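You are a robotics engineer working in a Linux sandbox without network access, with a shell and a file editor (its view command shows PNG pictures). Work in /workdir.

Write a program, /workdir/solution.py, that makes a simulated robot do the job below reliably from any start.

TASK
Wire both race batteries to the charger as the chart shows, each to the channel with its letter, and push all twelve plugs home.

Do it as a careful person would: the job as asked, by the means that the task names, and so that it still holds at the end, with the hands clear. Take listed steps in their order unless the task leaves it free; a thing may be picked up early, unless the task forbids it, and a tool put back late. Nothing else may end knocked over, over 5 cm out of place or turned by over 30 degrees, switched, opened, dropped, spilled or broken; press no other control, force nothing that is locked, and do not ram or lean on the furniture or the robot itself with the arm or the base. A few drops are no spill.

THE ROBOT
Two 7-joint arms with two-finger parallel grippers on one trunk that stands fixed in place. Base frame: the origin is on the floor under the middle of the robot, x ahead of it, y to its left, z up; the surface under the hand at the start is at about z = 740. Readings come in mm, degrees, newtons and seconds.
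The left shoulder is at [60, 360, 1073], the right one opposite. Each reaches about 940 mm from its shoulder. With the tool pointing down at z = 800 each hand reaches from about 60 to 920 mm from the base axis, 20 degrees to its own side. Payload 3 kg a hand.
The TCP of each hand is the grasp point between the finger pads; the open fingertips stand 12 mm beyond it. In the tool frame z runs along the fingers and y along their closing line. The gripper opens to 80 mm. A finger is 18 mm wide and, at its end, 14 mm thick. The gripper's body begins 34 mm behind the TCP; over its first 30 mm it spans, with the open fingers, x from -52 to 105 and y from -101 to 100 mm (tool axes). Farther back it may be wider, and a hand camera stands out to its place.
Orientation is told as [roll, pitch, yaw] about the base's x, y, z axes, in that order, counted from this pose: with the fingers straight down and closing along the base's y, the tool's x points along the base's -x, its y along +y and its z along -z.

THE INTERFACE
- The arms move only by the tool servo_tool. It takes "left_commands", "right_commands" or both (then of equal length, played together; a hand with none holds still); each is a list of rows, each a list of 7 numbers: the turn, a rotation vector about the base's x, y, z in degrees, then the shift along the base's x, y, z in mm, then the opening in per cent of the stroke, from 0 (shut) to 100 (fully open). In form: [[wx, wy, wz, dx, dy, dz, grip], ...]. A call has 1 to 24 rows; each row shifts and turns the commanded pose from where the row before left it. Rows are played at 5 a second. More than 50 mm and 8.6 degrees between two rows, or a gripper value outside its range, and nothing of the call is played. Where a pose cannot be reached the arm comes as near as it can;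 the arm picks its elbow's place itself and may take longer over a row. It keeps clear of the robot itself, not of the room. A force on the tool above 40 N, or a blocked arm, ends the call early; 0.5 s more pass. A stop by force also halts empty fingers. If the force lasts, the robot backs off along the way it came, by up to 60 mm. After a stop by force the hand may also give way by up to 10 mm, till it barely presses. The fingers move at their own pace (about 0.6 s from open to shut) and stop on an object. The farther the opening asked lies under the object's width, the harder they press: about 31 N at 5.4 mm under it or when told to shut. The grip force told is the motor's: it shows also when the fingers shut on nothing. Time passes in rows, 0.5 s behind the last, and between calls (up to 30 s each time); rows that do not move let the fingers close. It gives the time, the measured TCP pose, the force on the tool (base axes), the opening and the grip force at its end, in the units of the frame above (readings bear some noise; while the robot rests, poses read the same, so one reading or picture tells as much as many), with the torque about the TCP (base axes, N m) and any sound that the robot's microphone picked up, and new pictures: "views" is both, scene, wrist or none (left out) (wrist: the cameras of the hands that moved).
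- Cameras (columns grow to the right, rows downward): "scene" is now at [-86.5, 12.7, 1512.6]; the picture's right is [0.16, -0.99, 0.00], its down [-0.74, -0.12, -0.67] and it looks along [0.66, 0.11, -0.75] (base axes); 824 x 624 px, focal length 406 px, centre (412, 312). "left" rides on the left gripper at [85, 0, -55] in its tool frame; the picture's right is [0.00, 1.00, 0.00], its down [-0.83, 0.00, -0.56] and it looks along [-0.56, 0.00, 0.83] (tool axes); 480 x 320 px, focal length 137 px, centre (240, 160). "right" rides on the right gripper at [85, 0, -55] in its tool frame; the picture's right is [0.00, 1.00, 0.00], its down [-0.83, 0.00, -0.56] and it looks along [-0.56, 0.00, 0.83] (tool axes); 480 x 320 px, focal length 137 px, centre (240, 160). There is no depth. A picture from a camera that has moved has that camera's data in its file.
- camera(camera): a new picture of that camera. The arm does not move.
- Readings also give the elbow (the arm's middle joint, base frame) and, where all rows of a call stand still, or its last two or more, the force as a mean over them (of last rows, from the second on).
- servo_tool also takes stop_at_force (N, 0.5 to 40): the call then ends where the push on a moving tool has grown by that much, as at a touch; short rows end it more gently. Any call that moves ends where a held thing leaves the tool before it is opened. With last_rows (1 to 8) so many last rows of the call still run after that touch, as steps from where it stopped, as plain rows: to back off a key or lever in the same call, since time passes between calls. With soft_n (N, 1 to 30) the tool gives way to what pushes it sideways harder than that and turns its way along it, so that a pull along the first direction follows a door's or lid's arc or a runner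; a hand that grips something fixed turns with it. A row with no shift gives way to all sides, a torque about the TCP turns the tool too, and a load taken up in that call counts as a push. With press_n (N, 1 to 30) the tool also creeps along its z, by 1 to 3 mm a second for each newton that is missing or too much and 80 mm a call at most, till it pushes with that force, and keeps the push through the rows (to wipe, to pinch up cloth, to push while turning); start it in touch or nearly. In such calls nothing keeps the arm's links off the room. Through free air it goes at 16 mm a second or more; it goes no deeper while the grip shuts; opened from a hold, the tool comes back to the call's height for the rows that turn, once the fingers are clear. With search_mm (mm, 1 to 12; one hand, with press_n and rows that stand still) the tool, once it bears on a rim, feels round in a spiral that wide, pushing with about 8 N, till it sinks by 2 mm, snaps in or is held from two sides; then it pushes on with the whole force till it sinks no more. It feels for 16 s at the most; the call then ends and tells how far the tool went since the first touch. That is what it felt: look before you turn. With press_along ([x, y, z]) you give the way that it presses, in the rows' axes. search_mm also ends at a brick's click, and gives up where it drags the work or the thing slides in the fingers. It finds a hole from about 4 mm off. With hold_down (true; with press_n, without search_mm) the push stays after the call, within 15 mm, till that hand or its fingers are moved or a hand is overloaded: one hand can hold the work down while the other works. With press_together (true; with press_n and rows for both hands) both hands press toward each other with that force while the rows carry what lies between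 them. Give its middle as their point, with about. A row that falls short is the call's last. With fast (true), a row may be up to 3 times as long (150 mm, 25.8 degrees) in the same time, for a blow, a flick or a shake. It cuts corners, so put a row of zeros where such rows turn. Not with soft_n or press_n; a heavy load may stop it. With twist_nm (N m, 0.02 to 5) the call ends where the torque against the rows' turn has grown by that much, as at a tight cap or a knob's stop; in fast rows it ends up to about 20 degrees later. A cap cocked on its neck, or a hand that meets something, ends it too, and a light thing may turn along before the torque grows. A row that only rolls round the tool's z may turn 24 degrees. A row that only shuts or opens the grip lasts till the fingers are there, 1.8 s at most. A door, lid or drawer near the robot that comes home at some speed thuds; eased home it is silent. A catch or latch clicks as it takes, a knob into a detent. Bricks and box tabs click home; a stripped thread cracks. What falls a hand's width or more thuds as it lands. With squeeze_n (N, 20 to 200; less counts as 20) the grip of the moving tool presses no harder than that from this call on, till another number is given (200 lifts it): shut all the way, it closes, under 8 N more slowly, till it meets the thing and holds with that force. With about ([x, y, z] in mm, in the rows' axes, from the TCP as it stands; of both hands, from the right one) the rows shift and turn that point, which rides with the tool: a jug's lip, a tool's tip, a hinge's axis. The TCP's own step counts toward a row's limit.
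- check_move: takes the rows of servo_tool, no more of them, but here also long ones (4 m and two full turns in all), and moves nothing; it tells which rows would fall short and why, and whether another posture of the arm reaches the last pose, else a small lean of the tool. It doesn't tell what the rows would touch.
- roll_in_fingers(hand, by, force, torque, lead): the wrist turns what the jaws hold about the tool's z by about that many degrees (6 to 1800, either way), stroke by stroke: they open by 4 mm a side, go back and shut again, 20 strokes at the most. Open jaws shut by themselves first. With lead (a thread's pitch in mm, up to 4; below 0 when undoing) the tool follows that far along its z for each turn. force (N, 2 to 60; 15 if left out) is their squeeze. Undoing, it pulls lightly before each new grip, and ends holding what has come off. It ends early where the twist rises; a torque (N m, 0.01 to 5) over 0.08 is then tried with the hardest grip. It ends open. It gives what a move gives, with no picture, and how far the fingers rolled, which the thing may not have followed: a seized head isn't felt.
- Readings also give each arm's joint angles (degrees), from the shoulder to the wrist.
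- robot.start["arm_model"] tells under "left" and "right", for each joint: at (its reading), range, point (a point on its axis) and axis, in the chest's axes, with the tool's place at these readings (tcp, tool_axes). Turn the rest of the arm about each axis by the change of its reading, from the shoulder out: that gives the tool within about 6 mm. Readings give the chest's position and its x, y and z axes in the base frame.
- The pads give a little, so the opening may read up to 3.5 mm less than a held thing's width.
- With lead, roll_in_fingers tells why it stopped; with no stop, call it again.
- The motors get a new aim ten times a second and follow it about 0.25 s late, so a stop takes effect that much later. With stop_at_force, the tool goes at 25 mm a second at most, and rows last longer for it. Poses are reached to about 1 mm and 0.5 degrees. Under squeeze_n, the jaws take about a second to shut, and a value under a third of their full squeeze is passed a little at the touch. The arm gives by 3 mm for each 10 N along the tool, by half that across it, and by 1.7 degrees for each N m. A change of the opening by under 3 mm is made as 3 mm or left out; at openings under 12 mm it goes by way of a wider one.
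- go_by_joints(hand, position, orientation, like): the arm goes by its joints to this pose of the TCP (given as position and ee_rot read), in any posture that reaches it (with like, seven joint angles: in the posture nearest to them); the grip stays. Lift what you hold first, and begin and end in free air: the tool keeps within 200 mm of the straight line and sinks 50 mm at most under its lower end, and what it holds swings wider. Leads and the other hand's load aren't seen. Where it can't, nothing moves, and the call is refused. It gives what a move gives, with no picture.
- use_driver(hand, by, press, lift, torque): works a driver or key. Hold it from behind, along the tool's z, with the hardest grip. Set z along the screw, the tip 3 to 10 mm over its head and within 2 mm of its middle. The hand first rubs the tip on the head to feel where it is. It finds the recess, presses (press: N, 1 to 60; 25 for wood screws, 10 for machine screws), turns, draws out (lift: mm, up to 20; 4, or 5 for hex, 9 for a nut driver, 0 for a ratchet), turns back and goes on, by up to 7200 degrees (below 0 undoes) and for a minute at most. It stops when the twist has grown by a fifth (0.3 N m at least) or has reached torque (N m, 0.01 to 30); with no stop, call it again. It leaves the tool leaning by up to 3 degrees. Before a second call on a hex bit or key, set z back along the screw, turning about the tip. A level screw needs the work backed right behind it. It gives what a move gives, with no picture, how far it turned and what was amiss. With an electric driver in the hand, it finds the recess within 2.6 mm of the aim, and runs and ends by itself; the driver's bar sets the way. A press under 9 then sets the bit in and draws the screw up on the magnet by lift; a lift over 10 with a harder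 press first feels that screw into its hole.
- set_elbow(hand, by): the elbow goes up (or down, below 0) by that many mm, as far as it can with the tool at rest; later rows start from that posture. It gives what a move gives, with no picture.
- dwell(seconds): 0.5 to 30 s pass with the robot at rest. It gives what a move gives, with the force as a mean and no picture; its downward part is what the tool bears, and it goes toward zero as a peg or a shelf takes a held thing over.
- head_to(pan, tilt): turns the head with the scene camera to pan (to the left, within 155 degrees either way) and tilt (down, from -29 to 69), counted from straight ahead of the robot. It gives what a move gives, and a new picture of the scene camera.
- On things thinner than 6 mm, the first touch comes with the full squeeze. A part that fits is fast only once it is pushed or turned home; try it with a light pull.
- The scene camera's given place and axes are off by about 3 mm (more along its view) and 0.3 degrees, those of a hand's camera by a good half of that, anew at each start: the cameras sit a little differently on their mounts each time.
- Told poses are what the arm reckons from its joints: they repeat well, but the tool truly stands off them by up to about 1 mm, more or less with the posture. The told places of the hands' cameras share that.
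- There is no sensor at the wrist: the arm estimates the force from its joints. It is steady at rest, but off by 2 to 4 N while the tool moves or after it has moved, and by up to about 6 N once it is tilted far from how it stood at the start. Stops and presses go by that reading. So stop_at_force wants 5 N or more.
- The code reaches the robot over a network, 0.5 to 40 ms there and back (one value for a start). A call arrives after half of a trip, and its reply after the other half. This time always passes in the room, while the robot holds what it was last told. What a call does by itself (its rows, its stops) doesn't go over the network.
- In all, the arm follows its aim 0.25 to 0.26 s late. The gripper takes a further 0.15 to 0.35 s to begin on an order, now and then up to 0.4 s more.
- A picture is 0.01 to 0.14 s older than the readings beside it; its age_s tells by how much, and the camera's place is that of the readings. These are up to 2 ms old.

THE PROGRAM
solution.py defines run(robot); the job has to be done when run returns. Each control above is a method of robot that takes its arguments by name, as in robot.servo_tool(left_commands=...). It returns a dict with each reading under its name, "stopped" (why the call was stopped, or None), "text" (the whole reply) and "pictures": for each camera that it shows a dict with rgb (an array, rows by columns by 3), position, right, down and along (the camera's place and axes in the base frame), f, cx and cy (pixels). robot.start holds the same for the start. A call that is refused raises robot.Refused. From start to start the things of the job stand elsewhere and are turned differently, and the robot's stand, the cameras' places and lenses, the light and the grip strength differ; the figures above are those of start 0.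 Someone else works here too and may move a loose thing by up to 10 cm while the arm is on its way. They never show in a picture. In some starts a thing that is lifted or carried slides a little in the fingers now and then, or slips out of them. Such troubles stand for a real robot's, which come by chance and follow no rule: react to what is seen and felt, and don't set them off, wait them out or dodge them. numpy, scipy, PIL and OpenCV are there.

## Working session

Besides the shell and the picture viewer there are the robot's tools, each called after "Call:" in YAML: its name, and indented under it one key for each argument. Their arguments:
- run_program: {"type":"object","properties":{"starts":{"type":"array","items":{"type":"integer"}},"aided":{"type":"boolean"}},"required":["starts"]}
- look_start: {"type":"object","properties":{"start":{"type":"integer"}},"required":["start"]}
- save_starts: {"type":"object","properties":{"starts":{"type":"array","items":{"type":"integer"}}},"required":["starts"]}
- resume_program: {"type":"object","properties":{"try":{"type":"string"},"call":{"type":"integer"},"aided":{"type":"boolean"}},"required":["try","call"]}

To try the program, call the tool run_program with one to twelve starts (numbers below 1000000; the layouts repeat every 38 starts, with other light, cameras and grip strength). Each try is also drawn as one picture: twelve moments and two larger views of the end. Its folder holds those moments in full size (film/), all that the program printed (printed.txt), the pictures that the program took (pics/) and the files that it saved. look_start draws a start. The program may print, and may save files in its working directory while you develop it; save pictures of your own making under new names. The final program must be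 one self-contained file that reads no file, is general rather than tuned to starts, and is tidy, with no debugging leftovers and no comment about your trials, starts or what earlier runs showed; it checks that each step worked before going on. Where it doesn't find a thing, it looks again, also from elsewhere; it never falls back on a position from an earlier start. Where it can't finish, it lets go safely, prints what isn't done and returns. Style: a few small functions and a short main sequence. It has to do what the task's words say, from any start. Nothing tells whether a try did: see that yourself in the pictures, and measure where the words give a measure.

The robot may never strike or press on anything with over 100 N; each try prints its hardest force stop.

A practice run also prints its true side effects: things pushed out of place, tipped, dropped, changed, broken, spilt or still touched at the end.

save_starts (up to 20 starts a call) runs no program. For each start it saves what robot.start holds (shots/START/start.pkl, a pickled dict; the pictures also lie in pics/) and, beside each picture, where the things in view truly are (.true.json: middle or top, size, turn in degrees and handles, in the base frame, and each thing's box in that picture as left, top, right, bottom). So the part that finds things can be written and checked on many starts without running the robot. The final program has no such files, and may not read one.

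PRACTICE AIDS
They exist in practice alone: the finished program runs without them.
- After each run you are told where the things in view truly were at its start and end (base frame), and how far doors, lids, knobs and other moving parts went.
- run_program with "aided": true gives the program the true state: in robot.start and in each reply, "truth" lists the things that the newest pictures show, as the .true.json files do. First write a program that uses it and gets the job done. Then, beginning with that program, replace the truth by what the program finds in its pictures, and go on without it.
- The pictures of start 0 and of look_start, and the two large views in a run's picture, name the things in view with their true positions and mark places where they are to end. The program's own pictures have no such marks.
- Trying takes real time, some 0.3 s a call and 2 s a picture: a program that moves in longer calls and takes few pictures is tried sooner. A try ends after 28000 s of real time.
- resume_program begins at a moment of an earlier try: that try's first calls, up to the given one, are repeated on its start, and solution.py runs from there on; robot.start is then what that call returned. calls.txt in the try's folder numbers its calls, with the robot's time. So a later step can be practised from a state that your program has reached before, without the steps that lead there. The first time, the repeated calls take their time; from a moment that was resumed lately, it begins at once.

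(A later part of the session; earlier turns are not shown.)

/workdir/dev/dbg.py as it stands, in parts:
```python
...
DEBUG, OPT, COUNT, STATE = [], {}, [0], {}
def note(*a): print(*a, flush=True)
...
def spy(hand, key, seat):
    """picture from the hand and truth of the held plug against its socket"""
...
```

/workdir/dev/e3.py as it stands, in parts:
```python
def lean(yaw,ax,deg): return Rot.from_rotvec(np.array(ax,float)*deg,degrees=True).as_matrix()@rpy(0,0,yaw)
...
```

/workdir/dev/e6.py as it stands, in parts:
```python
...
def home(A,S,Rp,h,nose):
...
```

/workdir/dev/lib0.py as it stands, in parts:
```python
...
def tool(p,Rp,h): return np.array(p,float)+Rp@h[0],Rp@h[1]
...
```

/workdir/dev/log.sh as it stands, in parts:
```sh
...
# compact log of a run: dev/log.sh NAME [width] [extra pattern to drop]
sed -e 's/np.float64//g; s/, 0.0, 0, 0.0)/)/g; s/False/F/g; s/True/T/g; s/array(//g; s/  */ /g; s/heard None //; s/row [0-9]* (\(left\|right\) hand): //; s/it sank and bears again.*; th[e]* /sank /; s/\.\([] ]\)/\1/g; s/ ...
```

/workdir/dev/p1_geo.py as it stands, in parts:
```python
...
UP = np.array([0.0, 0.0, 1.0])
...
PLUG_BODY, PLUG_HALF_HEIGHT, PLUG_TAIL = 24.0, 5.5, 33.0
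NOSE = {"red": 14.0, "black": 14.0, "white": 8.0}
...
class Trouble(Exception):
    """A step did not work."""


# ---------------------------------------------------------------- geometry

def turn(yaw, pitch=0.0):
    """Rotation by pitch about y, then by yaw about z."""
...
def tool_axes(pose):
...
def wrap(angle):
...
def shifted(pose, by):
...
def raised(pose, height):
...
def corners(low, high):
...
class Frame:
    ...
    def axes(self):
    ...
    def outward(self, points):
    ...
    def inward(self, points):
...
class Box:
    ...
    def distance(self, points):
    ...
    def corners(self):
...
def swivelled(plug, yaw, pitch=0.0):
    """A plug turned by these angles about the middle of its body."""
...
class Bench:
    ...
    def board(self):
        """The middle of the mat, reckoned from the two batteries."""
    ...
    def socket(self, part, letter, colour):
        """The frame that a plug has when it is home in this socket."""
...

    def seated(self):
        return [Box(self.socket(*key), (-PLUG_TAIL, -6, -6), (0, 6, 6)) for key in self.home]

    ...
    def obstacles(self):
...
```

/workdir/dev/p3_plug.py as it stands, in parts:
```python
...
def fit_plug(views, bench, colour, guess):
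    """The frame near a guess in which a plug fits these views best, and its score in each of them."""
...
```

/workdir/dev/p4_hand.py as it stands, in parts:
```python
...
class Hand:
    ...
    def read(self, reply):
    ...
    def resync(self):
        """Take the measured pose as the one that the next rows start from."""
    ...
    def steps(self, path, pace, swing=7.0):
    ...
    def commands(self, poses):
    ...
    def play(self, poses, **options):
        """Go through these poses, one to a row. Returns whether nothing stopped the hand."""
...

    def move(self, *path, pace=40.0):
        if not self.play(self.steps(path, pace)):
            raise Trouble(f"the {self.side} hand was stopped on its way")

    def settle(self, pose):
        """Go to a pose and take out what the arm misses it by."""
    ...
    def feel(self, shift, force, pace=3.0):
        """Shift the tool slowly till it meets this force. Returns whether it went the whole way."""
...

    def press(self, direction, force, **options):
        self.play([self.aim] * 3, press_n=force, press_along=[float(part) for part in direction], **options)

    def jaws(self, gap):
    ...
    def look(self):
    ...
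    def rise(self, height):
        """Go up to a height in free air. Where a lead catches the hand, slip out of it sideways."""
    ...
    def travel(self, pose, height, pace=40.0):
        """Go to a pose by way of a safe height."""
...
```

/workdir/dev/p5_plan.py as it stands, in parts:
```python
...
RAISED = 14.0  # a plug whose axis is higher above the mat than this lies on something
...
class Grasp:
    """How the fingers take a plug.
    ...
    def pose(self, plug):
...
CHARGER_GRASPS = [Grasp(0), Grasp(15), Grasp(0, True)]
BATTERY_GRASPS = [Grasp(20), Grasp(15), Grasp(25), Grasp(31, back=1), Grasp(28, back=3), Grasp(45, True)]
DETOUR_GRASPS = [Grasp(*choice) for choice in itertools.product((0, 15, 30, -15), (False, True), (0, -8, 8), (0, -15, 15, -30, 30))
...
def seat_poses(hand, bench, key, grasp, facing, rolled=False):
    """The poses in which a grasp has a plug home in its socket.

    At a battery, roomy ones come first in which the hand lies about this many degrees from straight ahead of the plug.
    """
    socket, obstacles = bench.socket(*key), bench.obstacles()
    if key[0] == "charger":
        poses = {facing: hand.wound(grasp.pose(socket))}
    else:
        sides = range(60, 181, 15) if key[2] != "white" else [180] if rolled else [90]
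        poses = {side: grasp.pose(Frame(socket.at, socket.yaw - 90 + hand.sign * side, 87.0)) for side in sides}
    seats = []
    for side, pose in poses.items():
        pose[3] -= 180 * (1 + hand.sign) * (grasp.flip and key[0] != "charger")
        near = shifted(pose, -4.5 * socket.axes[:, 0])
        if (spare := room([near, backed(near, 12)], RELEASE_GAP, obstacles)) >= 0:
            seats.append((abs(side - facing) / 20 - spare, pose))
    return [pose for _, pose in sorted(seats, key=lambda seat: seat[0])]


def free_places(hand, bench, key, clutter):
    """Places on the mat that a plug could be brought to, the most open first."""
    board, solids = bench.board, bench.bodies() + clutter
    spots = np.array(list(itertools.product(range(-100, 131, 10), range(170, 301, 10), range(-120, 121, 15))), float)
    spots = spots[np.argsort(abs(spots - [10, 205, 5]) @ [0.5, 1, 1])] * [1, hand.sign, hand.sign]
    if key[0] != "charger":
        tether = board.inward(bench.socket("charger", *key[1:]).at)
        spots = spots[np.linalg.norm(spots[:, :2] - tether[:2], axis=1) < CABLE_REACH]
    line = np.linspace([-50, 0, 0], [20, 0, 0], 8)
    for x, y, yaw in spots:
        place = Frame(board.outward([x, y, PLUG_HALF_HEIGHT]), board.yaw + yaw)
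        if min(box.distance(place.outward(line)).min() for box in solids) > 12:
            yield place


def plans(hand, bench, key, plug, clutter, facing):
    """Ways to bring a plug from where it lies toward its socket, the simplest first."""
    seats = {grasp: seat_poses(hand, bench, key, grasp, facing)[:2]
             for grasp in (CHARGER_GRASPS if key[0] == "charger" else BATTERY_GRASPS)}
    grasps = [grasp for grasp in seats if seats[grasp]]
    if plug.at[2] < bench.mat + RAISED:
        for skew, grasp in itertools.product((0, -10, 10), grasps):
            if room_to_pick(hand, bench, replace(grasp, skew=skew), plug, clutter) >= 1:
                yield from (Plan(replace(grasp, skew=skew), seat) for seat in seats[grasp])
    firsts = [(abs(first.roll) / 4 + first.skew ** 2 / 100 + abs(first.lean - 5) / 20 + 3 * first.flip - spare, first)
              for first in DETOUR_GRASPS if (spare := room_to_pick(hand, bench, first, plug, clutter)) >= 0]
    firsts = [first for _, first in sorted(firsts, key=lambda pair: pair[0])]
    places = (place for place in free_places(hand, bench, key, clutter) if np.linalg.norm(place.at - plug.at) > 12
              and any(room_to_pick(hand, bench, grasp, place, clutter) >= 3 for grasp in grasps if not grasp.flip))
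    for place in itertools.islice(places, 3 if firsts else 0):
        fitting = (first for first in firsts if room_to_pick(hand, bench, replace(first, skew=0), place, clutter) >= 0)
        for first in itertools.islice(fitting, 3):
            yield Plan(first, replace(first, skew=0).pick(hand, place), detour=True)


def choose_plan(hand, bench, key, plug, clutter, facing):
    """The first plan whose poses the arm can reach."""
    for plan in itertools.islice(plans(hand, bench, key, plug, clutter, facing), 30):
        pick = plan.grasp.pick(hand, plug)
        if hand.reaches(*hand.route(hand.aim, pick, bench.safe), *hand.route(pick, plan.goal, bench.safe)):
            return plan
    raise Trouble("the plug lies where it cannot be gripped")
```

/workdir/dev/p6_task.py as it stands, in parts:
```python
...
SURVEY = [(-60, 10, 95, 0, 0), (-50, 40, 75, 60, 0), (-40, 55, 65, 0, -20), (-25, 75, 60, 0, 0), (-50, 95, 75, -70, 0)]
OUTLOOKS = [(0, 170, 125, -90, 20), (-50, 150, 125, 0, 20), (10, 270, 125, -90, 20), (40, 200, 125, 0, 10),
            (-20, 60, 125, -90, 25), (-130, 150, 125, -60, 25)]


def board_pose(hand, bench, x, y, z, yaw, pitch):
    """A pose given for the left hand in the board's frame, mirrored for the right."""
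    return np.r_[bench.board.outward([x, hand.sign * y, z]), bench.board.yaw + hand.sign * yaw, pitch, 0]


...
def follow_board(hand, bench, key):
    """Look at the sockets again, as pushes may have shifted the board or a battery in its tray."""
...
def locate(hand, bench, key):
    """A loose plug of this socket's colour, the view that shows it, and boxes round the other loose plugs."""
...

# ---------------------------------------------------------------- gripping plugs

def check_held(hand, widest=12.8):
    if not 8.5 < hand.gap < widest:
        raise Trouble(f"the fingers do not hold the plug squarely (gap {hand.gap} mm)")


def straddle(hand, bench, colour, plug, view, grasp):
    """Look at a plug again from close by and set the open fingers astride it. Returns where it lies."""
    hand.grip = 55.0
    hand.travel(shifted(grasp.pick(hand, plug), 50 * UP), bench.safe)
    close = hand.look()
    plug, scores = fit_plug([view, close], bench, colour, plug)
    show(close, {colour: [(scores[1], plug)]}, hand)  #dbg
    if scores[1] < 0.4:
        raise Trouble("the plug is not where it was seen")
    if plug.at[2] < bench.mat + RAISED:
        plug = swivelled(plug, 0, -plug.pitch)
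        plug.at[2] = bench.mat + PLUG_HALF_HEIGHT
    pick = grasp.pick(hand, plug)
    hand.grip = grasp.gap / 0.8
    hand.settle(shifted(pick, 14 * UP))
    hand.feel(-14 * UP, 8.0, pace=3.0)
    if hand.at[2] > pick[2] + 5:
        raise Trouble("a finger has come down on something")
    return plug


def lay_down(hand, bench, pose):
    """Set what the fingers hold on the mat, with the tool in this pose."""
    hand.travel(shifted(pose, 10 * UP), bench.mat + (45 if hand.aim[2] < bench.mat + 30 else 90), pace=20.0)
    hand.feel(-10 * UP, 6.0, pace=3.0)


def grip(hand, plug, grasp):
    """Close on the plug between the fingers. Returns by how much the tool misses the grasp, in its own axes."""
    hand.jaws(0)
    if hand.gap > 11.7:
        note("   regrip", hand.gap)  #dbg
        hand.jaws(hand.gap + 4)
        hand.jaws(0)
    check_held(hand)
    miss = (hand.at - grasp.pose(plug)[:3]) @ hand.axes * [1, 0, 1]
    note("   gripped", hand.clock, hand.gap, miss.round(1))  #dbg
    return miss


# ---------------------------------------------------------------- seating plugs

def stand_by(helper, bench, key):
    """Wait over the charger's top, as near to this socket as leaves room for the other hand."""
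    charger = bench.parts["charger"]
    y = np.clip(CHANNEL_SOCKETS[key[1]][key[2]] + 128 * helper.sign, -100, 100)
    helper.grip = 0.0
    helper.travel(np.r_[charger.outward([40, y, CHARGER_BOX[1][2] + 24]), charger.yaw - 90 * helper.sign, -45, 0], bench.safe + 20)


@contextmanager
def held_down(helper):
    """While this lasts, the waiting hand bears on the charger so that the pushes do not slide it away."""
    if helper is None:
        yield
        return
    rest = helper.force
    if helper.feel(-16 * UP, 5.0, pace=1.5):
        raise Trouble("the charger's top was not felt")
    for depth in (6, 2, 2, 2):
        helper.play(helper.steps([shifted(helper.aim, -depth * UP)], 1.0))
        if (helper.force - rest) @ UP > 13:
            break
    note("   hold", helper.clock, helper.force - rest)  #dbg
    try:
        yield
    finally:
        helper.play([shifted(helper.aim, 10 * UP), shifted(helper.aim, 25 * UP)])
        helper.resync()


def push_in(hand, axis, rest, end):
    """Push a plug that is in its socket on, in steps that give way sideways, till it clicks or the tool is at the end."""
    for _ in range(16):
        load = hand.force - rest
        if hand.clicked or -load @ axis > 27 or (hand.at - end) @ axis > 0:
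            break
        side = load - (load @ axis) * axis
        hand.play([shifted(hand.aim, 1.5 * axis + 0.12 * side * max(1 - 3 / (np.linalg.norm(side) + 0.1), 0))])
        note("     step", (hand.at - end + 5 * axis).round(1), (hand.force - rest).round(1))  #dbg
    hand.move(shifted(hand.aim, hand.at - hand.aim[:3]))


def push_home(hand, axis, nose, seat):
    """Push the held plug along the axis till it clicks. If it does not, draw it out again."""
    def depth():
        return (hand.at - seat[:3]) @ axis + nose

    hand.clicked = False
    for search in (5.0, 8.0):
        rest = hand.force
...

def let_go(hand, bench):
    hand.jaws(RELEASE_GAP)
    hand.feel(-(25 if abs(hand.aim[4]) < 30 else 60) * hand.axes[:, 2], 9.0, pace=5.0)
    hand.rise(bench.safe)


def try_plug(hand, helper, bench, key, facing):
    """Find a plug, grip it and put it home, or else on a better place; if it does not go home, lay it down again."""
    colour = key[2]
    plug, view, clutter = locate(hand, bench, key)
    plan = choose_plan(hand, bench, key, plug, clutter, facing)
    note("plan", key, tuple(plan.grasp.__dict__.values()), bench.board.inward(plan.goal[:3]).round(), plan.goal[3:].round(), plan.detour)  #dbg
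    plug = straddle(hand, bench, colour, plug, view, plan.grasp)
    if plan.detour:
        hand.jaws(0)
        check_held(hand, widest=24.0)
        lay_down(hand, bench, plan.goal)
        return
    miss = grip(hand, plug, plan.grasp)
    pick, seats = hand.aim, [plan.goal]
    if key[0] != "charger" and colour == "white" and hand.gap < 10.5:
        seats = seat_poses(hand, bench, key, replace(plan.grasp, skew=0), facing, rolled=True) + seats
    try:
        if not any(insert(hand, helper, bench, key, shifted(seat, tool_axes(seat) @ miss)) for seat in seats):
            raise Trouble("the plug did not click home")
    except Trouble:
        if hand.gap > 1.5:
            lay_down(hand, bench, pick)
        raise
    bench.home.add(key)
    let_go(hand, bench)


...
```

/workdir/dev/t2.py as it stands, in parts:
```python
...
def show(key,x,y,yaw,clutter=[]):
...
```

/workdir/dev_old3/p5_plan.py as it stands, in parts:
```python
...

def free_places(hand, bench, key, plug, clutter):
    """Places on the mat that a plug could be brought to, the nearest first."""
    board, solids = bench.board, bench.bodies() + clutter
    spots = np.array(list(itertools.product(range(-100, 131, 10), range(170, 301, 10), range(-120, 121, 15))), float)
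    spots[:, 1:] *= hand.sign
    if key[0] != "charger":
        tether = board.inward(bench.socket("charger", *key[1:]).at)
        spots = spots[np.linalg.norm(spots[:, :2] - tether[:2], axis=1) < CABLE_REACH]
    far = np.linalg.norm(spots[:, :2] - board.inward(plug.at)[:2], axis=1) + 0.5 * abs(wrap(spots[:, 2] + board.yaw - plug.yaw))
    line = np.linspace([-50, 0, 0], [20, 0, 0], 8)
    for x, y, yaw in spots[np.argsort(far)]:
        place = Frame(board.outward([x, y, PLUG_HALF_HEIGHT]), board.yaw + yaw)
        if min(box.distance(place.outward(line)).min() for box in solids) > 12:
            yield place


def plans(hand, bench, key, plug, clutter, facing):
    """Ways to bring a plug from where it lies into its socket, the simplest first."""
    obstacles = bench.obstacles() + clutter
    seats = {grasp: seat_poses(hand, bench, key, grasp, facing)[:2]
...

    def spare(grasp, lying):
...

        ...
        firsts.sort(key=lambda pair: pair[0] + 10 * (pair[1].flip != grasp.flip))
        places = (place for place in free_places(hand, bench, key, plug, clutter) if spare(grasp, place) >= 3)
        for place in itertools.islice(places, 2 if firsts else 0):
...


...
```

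```bash
cd /workdir; rm -rf dev_old4; cp -r dev dev_old4; cat dev/t2.py dev/off.py; python3 - <<'E'
import re
def sub(f,a,b,n=1):
    s=open(f).read(); assert s.count(a)>=1,(f,a); open(f,'w').write(s.replace(a,b) if n==0 else s.replace(a,b,n))
# ---- hand
f='dev/p4_hand.py'
sub(f,'''    def press(self, direction''','''    def lean(self, shift, helper=None):
        """Shift the aim against what stops the tool. A helper keeps its own push only if it gets rows too."""
        rows = self.commands([shifted(self.aim, shift)]) | (helper.commands([helper.aim]) if helper else {})
        reply = self.robot.servo_tool(**rows)
        self.read(reply)
        self.aim = shifted(self.aim, shift)
        if reply["stopped"]:
            self.resync()
        return not reply["stopped"]

    def relax(self):
        self.lean(self.at - self.aim[:3])

    def press(self, direction''')
sub(f,'''    def move(self, *path, pace=40.0):
        if not self.play(self.steps(path, pace)):''','''    def move(self, *path, pace=40.0):
        if not self.play(self.steps(path, pace, swing=min(7.0, 0.45 * pace))):''')
# ---- plan
f='dev/p5_plan.py'
sub(f,"BATTERY_GRASPS = [Grasp(20), Grasp(15), Grasp(25), Grasp(31, back=1), Grasp(28, back=3), Grasp(45, True)]",
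      "BATTERY_GRASPS = [Grasp(20), Grasp(25), Grasp(15), Grasp(30, back=3), Grasp(43, True)]")
sub(f,"near = shifted(pose, -4.5 * socket.axes[:, 0])","near = shifted(pose, -3.0 * socket.axes[:, 0])")
sub(f,"itertools.product((0, -10, 10), grasps)","itertools.product((0, -10, 10, -20, 20, -32, 32), grasps)")
sub(f,"def plans(hand, bench, key, plug, clutter, facing):","def plans(hand, bench, key, plug, clutter, facing, direct):")
sub(f,"    if plug.at[2] < bench.mat + RAISED:\n        for skew","    if direct and plug.at[2] < bench.mat + RAISED:\n        for skew")
sub(f,"def choose_plan(hand, bench, key, plug, clutter, facing):","def choose_plan(hand, bench, key, plug, clutter, facing, direct):")
sub(f,"plans(hand, bench, key, plug, clutter, facing), 30)","plans(hand, bench, key, plug, clutter, facing, direct), 40)")
E
```

```text
exec(open('/workdir/dev/off.py').read())
for f in ('p4_hand','p5_plan'): exec(open(f'/workdir/dev/{f}.py').read())
b=Bench({'A':Frame(np.array([614.,66,774.3]),0),'B':Frame(np.array([614.,-98,774.3]),0),'charger':Frame(np.array([733.,0,781.3]),0)},set())
h=Hand.__new__(Hand); h.sign=1
def lying(x,y,yaw,c='red'):
    return Frame(Frame(b.board.outward([x,y,5.5]),yaw).outward([9.5,0,0]),yaw)
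def show(key,x,y,yaw,clutter=[]):
    t=time.time(); p=next(plans(h,b,key,lying(x,y,yaw),[plug_box(lying(*c),'red') for c in clutter],90),None)
    print(key,x,y,yaw,'->',p and (tuple(p.grasp.__dict__.values()),b.board.inward(p.goal[:3]).round(),p.goal[3:].round(),p.detour),'%.2f'%(time.time()-t))
if __name__=='__main__':
  L=[(-112,215,-90),(-70,215,-90),(74,215,-90),(116,215,-90)]; R=[(x,-y,90) for x,y,_ in L]
  b.home|={('charger','A','white')}
  for c in [(7,198,11),(2,187,31),(13,201,10),(-6,203,74),(45,200,25),(20,185,5)]: show(('A','A','white'),*c,L)
  b.home|={('A','A','white'),('charger','A','black')}
  for c in [(74,204,14),(109,205,8),(10,205,10),(38,143,-4)]: show(('A','A','black'),*c,L[:2])
  b.home|={('A','A','black'),('charger','A','red')}
  for c in [(-34,186,18),(-41,199,27),(-20,223,24)]: show(('A','A','red'),*c)
  b.home|={('A','A','red'),('charger','B','red')}; h.sign=-1
  for c in [(23,-193,-9),(17,-192,-10),(-7,-197,-13)]: show(('B','B','red'),*c,R)
  b.home|={('B','B','red'),('charger','B','white')}
  for c in [(60,-207,-12),(70,-191,-8),(10,-205,-10),(140,-170,0)]: show(('B','B','white'),*c,R[:2])
  b.home|={('B','B','white'),('charger','B','black')}
  for c in [(-35,-202,-26),(-31,-184,-10)]: show(('B','B','black'),*c)
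import sys,json,glob,pickle,time,types,os
import numpy as np
from PIL import Image
np.set_printoptions(suppress=True,precision=1,linewidth=200)
DEBUG=[]; OPT={}
for f in sorted(glob.glob('/workdir/dev/p[1-3]*.py')): exec(compile(open(f).read(),f,'exec'))
CAMAX=np.stack([[0,1,0],[-.8278,0,-.561],[-.561,0,.8278]],1)
def vload(path,gap=80,mount=None):
    c=json.load(open(path.replace('.png','.json'))); c['rgb']=np.array(Image.open(path).convert('RGB'))
    if 'scene' in path: return View(c)
    ax=np.stack([c['right'],c['down'],c['along']],1)@CAMAX.T
    return View(c,types.SimpleNamespace(at=np.array(c['position'])-ax@[85,0,-55],axes=ax,gap=gap,mount=np.zeros(6) if mount is None else mount))
def dump():
    for d in DEBUG: print('  ',*d)
    DEBUG.clear()
def draw(view,plugs,s=2):
    im=cv2.resize(view.rgb.astype('u1'),None,fx=s,fy=s,interpolation=cv2.INTER_CUBIC)
    for colour,p in plugs:
        for pts in plug_shapes(colour):
            h=cv2.convexHull((((view.pixel(p.outward(pts))+.5)*s-.5)*16).astype(np.int32)); cv2.polylines(im,[h],True,(0,255,255),1,cv2.LINE_AA,4)
    return im
```

```bash
cd /workdir; python3 - <<'E'
def sub(f,a,b,n=1):
    s=open(f).read(); assert s.count(a)>=1,(f,a); open(f,'w').write(s.replace(a,b,n))
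def between(f,a,b,new):
    s=open(f).read(); i=s.index(a); j=s.index(b,i) if b else len(s); open(f,'w').write(s[:i]+new+s[j:])
f='dev/p5_plan.py'
sub(f,'def free_places(hand, bench, key, clutter):\n    """Places on the mat that a plug could be brought to, the most open first."""','def free_places(hand, bench, key, plug, clutter):\n    """Places on the mat that a plug could be brought to, first those beside the charger that are near to it."""')
sub(f,"    spots = spots[np.argsort(abs(spots - [10, 205, 5]) @ [0.5, 1, 1])] * [1, hand.sign, hand.sign]",
      "    best = [np.clip(board.inward(plug.at)[0], -20, 70), 230, 5]\n    spots = spots[np.argsort(abs(spots - best) @ [0.5, 1, 1])] * [1, hand.sign, hand.sign]")
sub(f,"free_places(hand, bench, key, clutter) if","free_places(hand, bench, key, plug, clutter) if")
sub(f,"+ 3 * first.flip - spare, first)","+ 3 * first.flip - min(spare, 3), first)")

f='dev/p6_task.py'
between(f,"OUTLOOKS = ","\n\n\ndef board_pose","OUTLOOKS = [(0, 170, 125, -90, 20), (-50, 150, 125, 0, 20), (10, 270, 125, -90, 20), (40, 200, 125, 0, 10),\n            (-25, 60, 125, 0, 0), (-130, 150, 125, -60, 25)]")
between(f,"def straddle","def stand_by",'''def straddle(hand, bench, colour, plug, view, grasp):
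    """Look at a plug again from close by and set the open fingers astride it. Returns where it lies."""
    hand.grip = 55.0
    hand.travel(shifted(grasp.pick(hand, plug), 50 * UP), bench.safe)
    close = hand.look()
    plug, scores = fit_plug([view, close], bench, colour, plug)
    show(close, {colour: [(scores[1], plug)]}, hand)  #dbg
    if scores[1] < 0.35:
        raise Trouble("the plug is not where it was seen")
    ground = bench.ground(plug.outward([-PLUG_BODY / 2, 0, 0]))
    plug = swivelled(plug, 0, -plug.pitch)
    plug.at[2] = max(ground + PLUG_HALF_HEIGHT, plug.at[2] - 9)
    pick = grasp.pick(hand, plug)
    hand.grip = grasp.gap / 0.8
    hand.settle(shifted(pick, 14 * UP))
    hand.feel(-14 * UP, 8.0, pace=3.0)
    return plug


def lay_down(hand, bench, pose):
    """Set what the fingers hold on the mat, with the tool in this pose."""
    hand.travel(shifted(pose, 10 * UP), bench.mat + (45 if hand.aim[2] < bench.mat + 30 else 90), pace=CARRY_PACE)
    hand.feel(-10 * UP, 6.0, pace=3.0)


def grip(hand, plug, grasp):
    """Close on the plug between the fingers; one that lay askew gets a second squeeze to lie flat.

    Returns by how much the tool misses the grasp, in its own axes.
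    """
    if hand.at[2] > grasp.pose(plug)[2] + 1.8:
        raise Crowded("a finger has come down on something")
    hand.jaws(0)
    if grasp.skew or hand.gap > 11.5:
        hand.jaws(hand.gap + 4)
        hand.jaws(0)
    check_held(hand)
    miss = (hand.at - grasp.pose(plug)[:3]) @ hand.axes * [1, 0, 1]
    note("   gripped", hand.clock, hand.gap, miss.round(1))  #dbg
    return miss


# ---------------------------------------------------------------- seating plugs

''')
between(f,"@contextmanager","def let_go",'''@contextmanager
def held_down(helper):
    """While this lasts, the waiting hand bears on the charger and draws it back against the push."""
    if helper is None:
        yield
        return
    rest = helper.force
    try:
        if helper.feel(-16 * UP, 5.0, pace=1.5):
            raise Trouble("the charger's top was not felt")
        for depth in (7, 2, 2, 2):
            if not helper.lean(-depth * UP) or (helper.force - rest) @ UP > 17:
                break
        helper.lean([-3.0, 0, 0])
        note("   hold", helper.clock, helper.force - rest)  #dbg
        yield
    finally:
        helper.relax()
        helper.move(shifted(helper.aim, 12 * UP))


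def push_in(hand, helper, axis, rest, end):
    """Push a plug that is in its socket on, in steps that give way sideways, till it clicks, sticks or is at the end."""
    with held_down(helper):
        hand.resync()
        load = np.zeros(3)
        for _ in range(18):
            push = -load @ axis
            if hand.clicked or push > 31 or (hand.at - end) @ axis > 0:
                break
            side = load + push * axis
            if not hand.lean((3.0 if push < 9 else 1.5) * axis + 0.12 * side * max(1 - 3 / (np.linalg.norm(side) + 0.1), 0), helper):
                break
            load = hand.force - rest
            note("     step", (hand.at - end + 4 * axis).round(1), load.round(1))  #dbg
        hand.relax()


def push_home(hand, helper, axis, nose, seat):
    """Push the held plug along the axis till it clicks. If it does not, draw it out again."""
    def depth():
        return (hand.at - seat[:3]) @ axis + nose

    hand.clicked = False
    for search in (5.0, 8.0):
        rest = hand.force
        hand.feel((nose - depth()) * axis, 9.0, pace=1.2)
        touch = depth()
        note("   entered", hand.clock, "depth", round(depth(), 1), (hand.at - seat[:3]).round(1))  #dbg
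        if not hand.clicked and (touch < 4.0 or search > 5):
            hand.press(axis, 9.0, search_mm=search)
            note("   searched", hand.clock, "depth", round(depth(), 1), (hand.at - seat[:3]).round(1), (hand.force - rest).round(1))  #dbg
        if not hand.clicked and depth() > min(touch + 1.8, 4.0):
            sunk = depth() - touch
            push_in(hand, helper, axis, rest, seat[:3] + 4 * axis)
            if not hand.clicked and sunk > 2.4 and depth() < nose + 3:
                note("   regrip", hand.clock, (hand.at - seat[:3]).round(1))  #dbg
                hand.jaws(16)
                hand.move(shifted(hand.aim, -4 * axis))
                hand.jaws(0)
                seat = shifted(seat, -4 * axis)
                push_in(hand, helper, axis, rest, seat[:3] + 7 * axis)
        note("   pushed", hand.clock, hand.clicked, (hand.at - seat[:3]).round(1), hand.gap)  #dbg
        if hand.clicked:
            return True
        spy(hand, None, seat)  #dbg
        hand.relax()
        hand.move(shifted(hand.aim, -(max(depth(), 0) + 6) * axis), pace=3.0)
        spy(hand, None, seat)  #dbg
        if hand.gap < 8.5:
            break
        hand.settle(shifted(seat, -(nose + 6) * axis))
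    return False


def insert(hand, helper, bench, key, seat):
    """Carry the held plug to its socket and push it home. Returns whether it clicked."""
    axis, nose = bench.socket(*key).axes[:, 0], NOSE[key[2]]
    before = shifted(seat, -(nose + 6) * axis)
    over = shifted(before, 45 * UP - 6 * axis)
    lifted = raised(hand.aim, bench.mat + 85)
    ahead = max(bench.board.inward(lifted[:3])[0] + 30, 0) if key[0] == "charger" else 0
    hand.move(lifted, shifted(lifted, -ahead * bench.board.axes[:, 0]), pace=25.0)
    hand.move(over, pace=CARRY_PACE)
    check_held(hand)
    hand.move(shifted(before, -6 * axis), pace=CARRY_PACE)
    hand.settle(before)
    check_held(hand)
    spy(hand, key, seat)  #dbg
    return push_home(hand, helper, axis, nose, seat)


''')
between(f,"def try_plug","ORDER = ",'''def try_plug(hand, helper, bench, key, facing, direct):
    """Find a plug, grip it and put it home, or else on a better place; if it does not go home, lay it down again."""
    colour = key[2]
    plug, view, clutter = locate(hand, bench, key)
    plan = choose_plan(hand, bench, key, plug, clutter, facing, direct)
    note("plan", key, tuple(plan.grasp.__dict__.values()), bench.board.inward(plan.goal[:3]).round(), plan.goal[3:].round(), plan.detour)  #dbg
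    plug = straddle(hand, bench, colour, plug, view, plan.grasp)
    if plan.detour:
        hand.jaws(0)
        check_held(hand, widest=24.0)
        lay_down(hand, bench, plan.goal)
        return
    miss = grip(hand, plug, plan.grasp)
    pick, seats = hand.aim, [plan.goal]
    if key[0] != "charger" and colour == "white" and hand.gap < 10.5:
        seats = seat_poses(hand, bench, key, replace(plan.grasp, skew=0), facing, rolled=True) + seats
    try:
        if not any(insert(hand, helper, bench, key, shifted(seat, tool_axes(seat) @ miss)) for seat in seats):
            raise Trouble("the plug did not click home")
    except Trouble:
        if hand.gap > 1.5:
            lay_down(hand, bench, pick)
        raise
    bench.home.add(key)
    let_go(hand, bench)


def connect(hand, helper, bench, key):
    shaken, direct = bool(bench.home), True
    for facing in (90, 90, 90, 135, 135, 180, 90)[:OPT.get("tries", 7)]:
        try:
            if shaken:
                follow_board(hand, bench, key)
            if helper:
                stand_by(helper, bench, key)
            try_plug(hand, helper, bench, key, facing, direct)
            shaken, direct = False, True
        except Trouble as trouble:
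            print(f"{key[2]} plug of {key[1]}: {trouble}")
            shaken, direct = True, not isinstance(trouble, Crowded)
        if key in bench.home:
            return
        hand.jaws(26)
        hand.rise(bench.safe)


''')
sub(f,"# ---------------------------------------------------------------- gripping plugs\n","# ---------------------------------------------------------------- gripping plugs\n\nCARRY_PACE = 10.0  # mm a row: the lead drags round the battery's corner, and must do so gently\n\n")
f='dev/p1_geo.py'
sub(f,'''    """A step did not work."""
''','''    """A step did not work."""


class Crowded(Trouble):
    """A plug has to be moved to a clear place before it can be gripped well."""
''')
sub(f,'''    def seated(self):''','''    def ground(self, point):
        """The height of what lies under a point: a battery, the charger, the mat or the table."""
        tops = [box.corners()[:, 2].max() for box in self.obstacles() if box.frame.pitch == 0]
        boxes = [box for box in self.obstacles() if box.frame.pitch == 0]
        return max(top for top, box in zip(tops, boxes) if top < point[2] + 4 and box.distance(np.r_[point[:2], top - 1]) <= 0
                   or top == min(tops))

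    def seated(self):''')
E
sed -i 's/for c in clutter\],90),None/for c in clutter],90,True),None/' dev/t2.py; python3 dev/t2.py | sed 's/np.float64//g; s/array//g; s/  */ /g'
```

```text
('A', 'A', 'white') 7 198 11 -> ((43, True, 0.0, -10, 0.0), ([-86., 73., 44.]), ([-90., -44., -0.]), False) 0.02
('A', 'A', 'white') 2 187 31 -> ((0, False, -8, 0, 0.0), ([-12., 232., 17.]), ([ 0., 0., -8.]), True) 0.23
('A', 'A', 'white') 13 201 10 -> ((30, False, 0.0, -10, 3), ([-86., 73., 46.]), ([90., 57., 0.]), False) 0.02
('A', 'A', 'white') -6 203 74 -> ((30, False, 0.0, 10, 3), ([-86., 73., 46.]), ([90., 57., 0.]), False) 0.02
('A', 'A', 'white') 45 200 25 -> ((43, True, 0.0, -32, 0.0), ([-86., 73., 44.]), ([-90., -44., -0.]), False) 0.04
('A', 'A', 'white') 20 185 5 -> ((30, False, 0.0, -10, 3), ([-86., 73., 46.]), ([90., 57., 0.]), False) 0.02
('A', 'A', 'black') 74 204 14 -> ((43, True, 0.0, -32, 0.0), ([-95., 32., 44.]), ([ 0., -44., -0.]), False) 0.12
('A', 'A', 'black') 109 205 8 -> ((0, False, -8, 0, 0.0), ([ 58., 232., 17.]), ([ 0., 0., -8.]), True) 0.33
('A', 'A', 'black') 10 205 10 -> ((25, False, 0.0, 0, 0.0), ([-95., 32., 42.]), ([180., 62., 0.]), False) 0.07
('A', 'A', 'black') 38 143 -4 -> ((15, False, -8, -15, 0.0), ([ 35., 232., 19.]), ([ 0., -15., -8.]), True) 0.17
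('A', 'A', 'red') -34 186 18 -> ((20, False, 0.0, 0, 0.0), ([-86., 105., 42.]), ([90., 67., 0.]), False) 0.15
('A', 'A', 'red') -41 199 27 -> ((20, False, 0.0, 0, 0.0), ([-86., 105., 42.]), ([90., 67., 0.]), False) 0.15
('A', 'A', 'red') -20 223 24 -> ((20, False, 0.0, 0, 0.0), ([-86., 105., 42.]), ([90., 67., 0.]), False) 0.15
('B', 'B', 'red') 23 -193 -9 -> ((43, True, 0.0, 0, 0.0), ([-86., -77., 44.]), ([ 90., -44., -0.]), False) 0.19
('B', 'B', 'red') 17 -192 -10 -> ((20, False, 0.0, 10, 0.0), ([-94., -73., 42.]), ([-150., 67., 0.]), False) 0.21
('B', 'B', 'red') -7 -197 -13 -> ((15, False, 0.0, 0, 0.0), ([-93., -72., 41.]), ([-150., 72., 0.]), False) 0.18
('B', 'B', 'white') 60 -207 -12 -> ((20, False, 0.0, 32, 0.0), ([ -86., -109., 42.]), ([-90., 67., 0.]), False) 0.12
('B', 'B', 'white') 70 -191 -8 -> ((30, False, 0.0, 32, 3), ([ -86., -109., 46.]), ([-90., 57., 0.]), False) 0.12
('B', 'B', 'white') 10 -205 -10 -> ((25, False, 0.0, 0, 0.0), ([ -86., -109., 42.]), ([-90., 62., 0.]), False) 0.03
('B', 'B', 'white') 140 -170 0 -> ((0, False, 8, 0, 0.0), ([ 58., -232., 17.]), ([0., 0., 8.]), True) 0.38
('B', 'B', 'black') -35 -202 -26 -> ((20, False, 0.0, 0, 0.0), ([ -86., -141., 42.]), ([-90., 67., 0.]), False) 0.21
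('B', 'B', 'black') -31 -184 -10 -> ((20, False, 0.0, 0, 0.0), ([ -86., -141., 42.]), ([-90., 67., 0.]), False) 0.22
```

```bash
cd /workdir; python3 - <<'E'
def sub(f,a,b,n=1):
    s=open(f).read(); assert s.count(a)>=1,(f,a); open(f,'w').write(s.replace(a,b,n))
def between(f,a,b,new):
    s=open(f).read(); i=s.index(a); j=s.index(b,i) if b else len(s); open(f,'w').write(s[:i]+new+s[j:])
between('dev/p1_geo.py',"    def ground(","    def seated","")
f='dev/p6_task.py'
between(f,"    plug, scores = fit_plug([view, close]","    pick = grasp.pick(hand, plug)\n    hand.grip = grasp.gap",'''    seen, scores = fit_plug([view, close], bench, colour, plug)
    show(close, {colour: [(scores[1], seen)]}, hand)  #dbg
    turned = wrap(plug.yaw - seen.yaw)
    if scores[1] < 0.35 or abs(turned) > 20:
        raise Trouble("the plug is not where it was seen")
    plug = swivelled(seen, np.clip(turned, -4, 4) if grasp.skew else 0, -seen.pitch)
    plug.at[2] = max(bench.mat + PLUG_HALF_HEIGHT, plug.at[2] - 9)
''')
f='dev/p5_plan.py'
sub(f,'''        for skew, grasp in itertools.product((0, -10, 10, -20, 20, -32, 32), grasps):
''','''        for skew, grasp in sorted(itertools.product((0, -10, 10, -20, 20, -30, 30), grasps), key=lambda pair: abs(pair[0]) + 25 * pair[1].flip):
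''')
E
cat > dev/opts.py <<'E'
OPTS={k:{'sides':'A' if k%2 else 'B','tries':4} for k in range(1,13)}
E
python3 dev/build.py
```

```text
1131 lines
```

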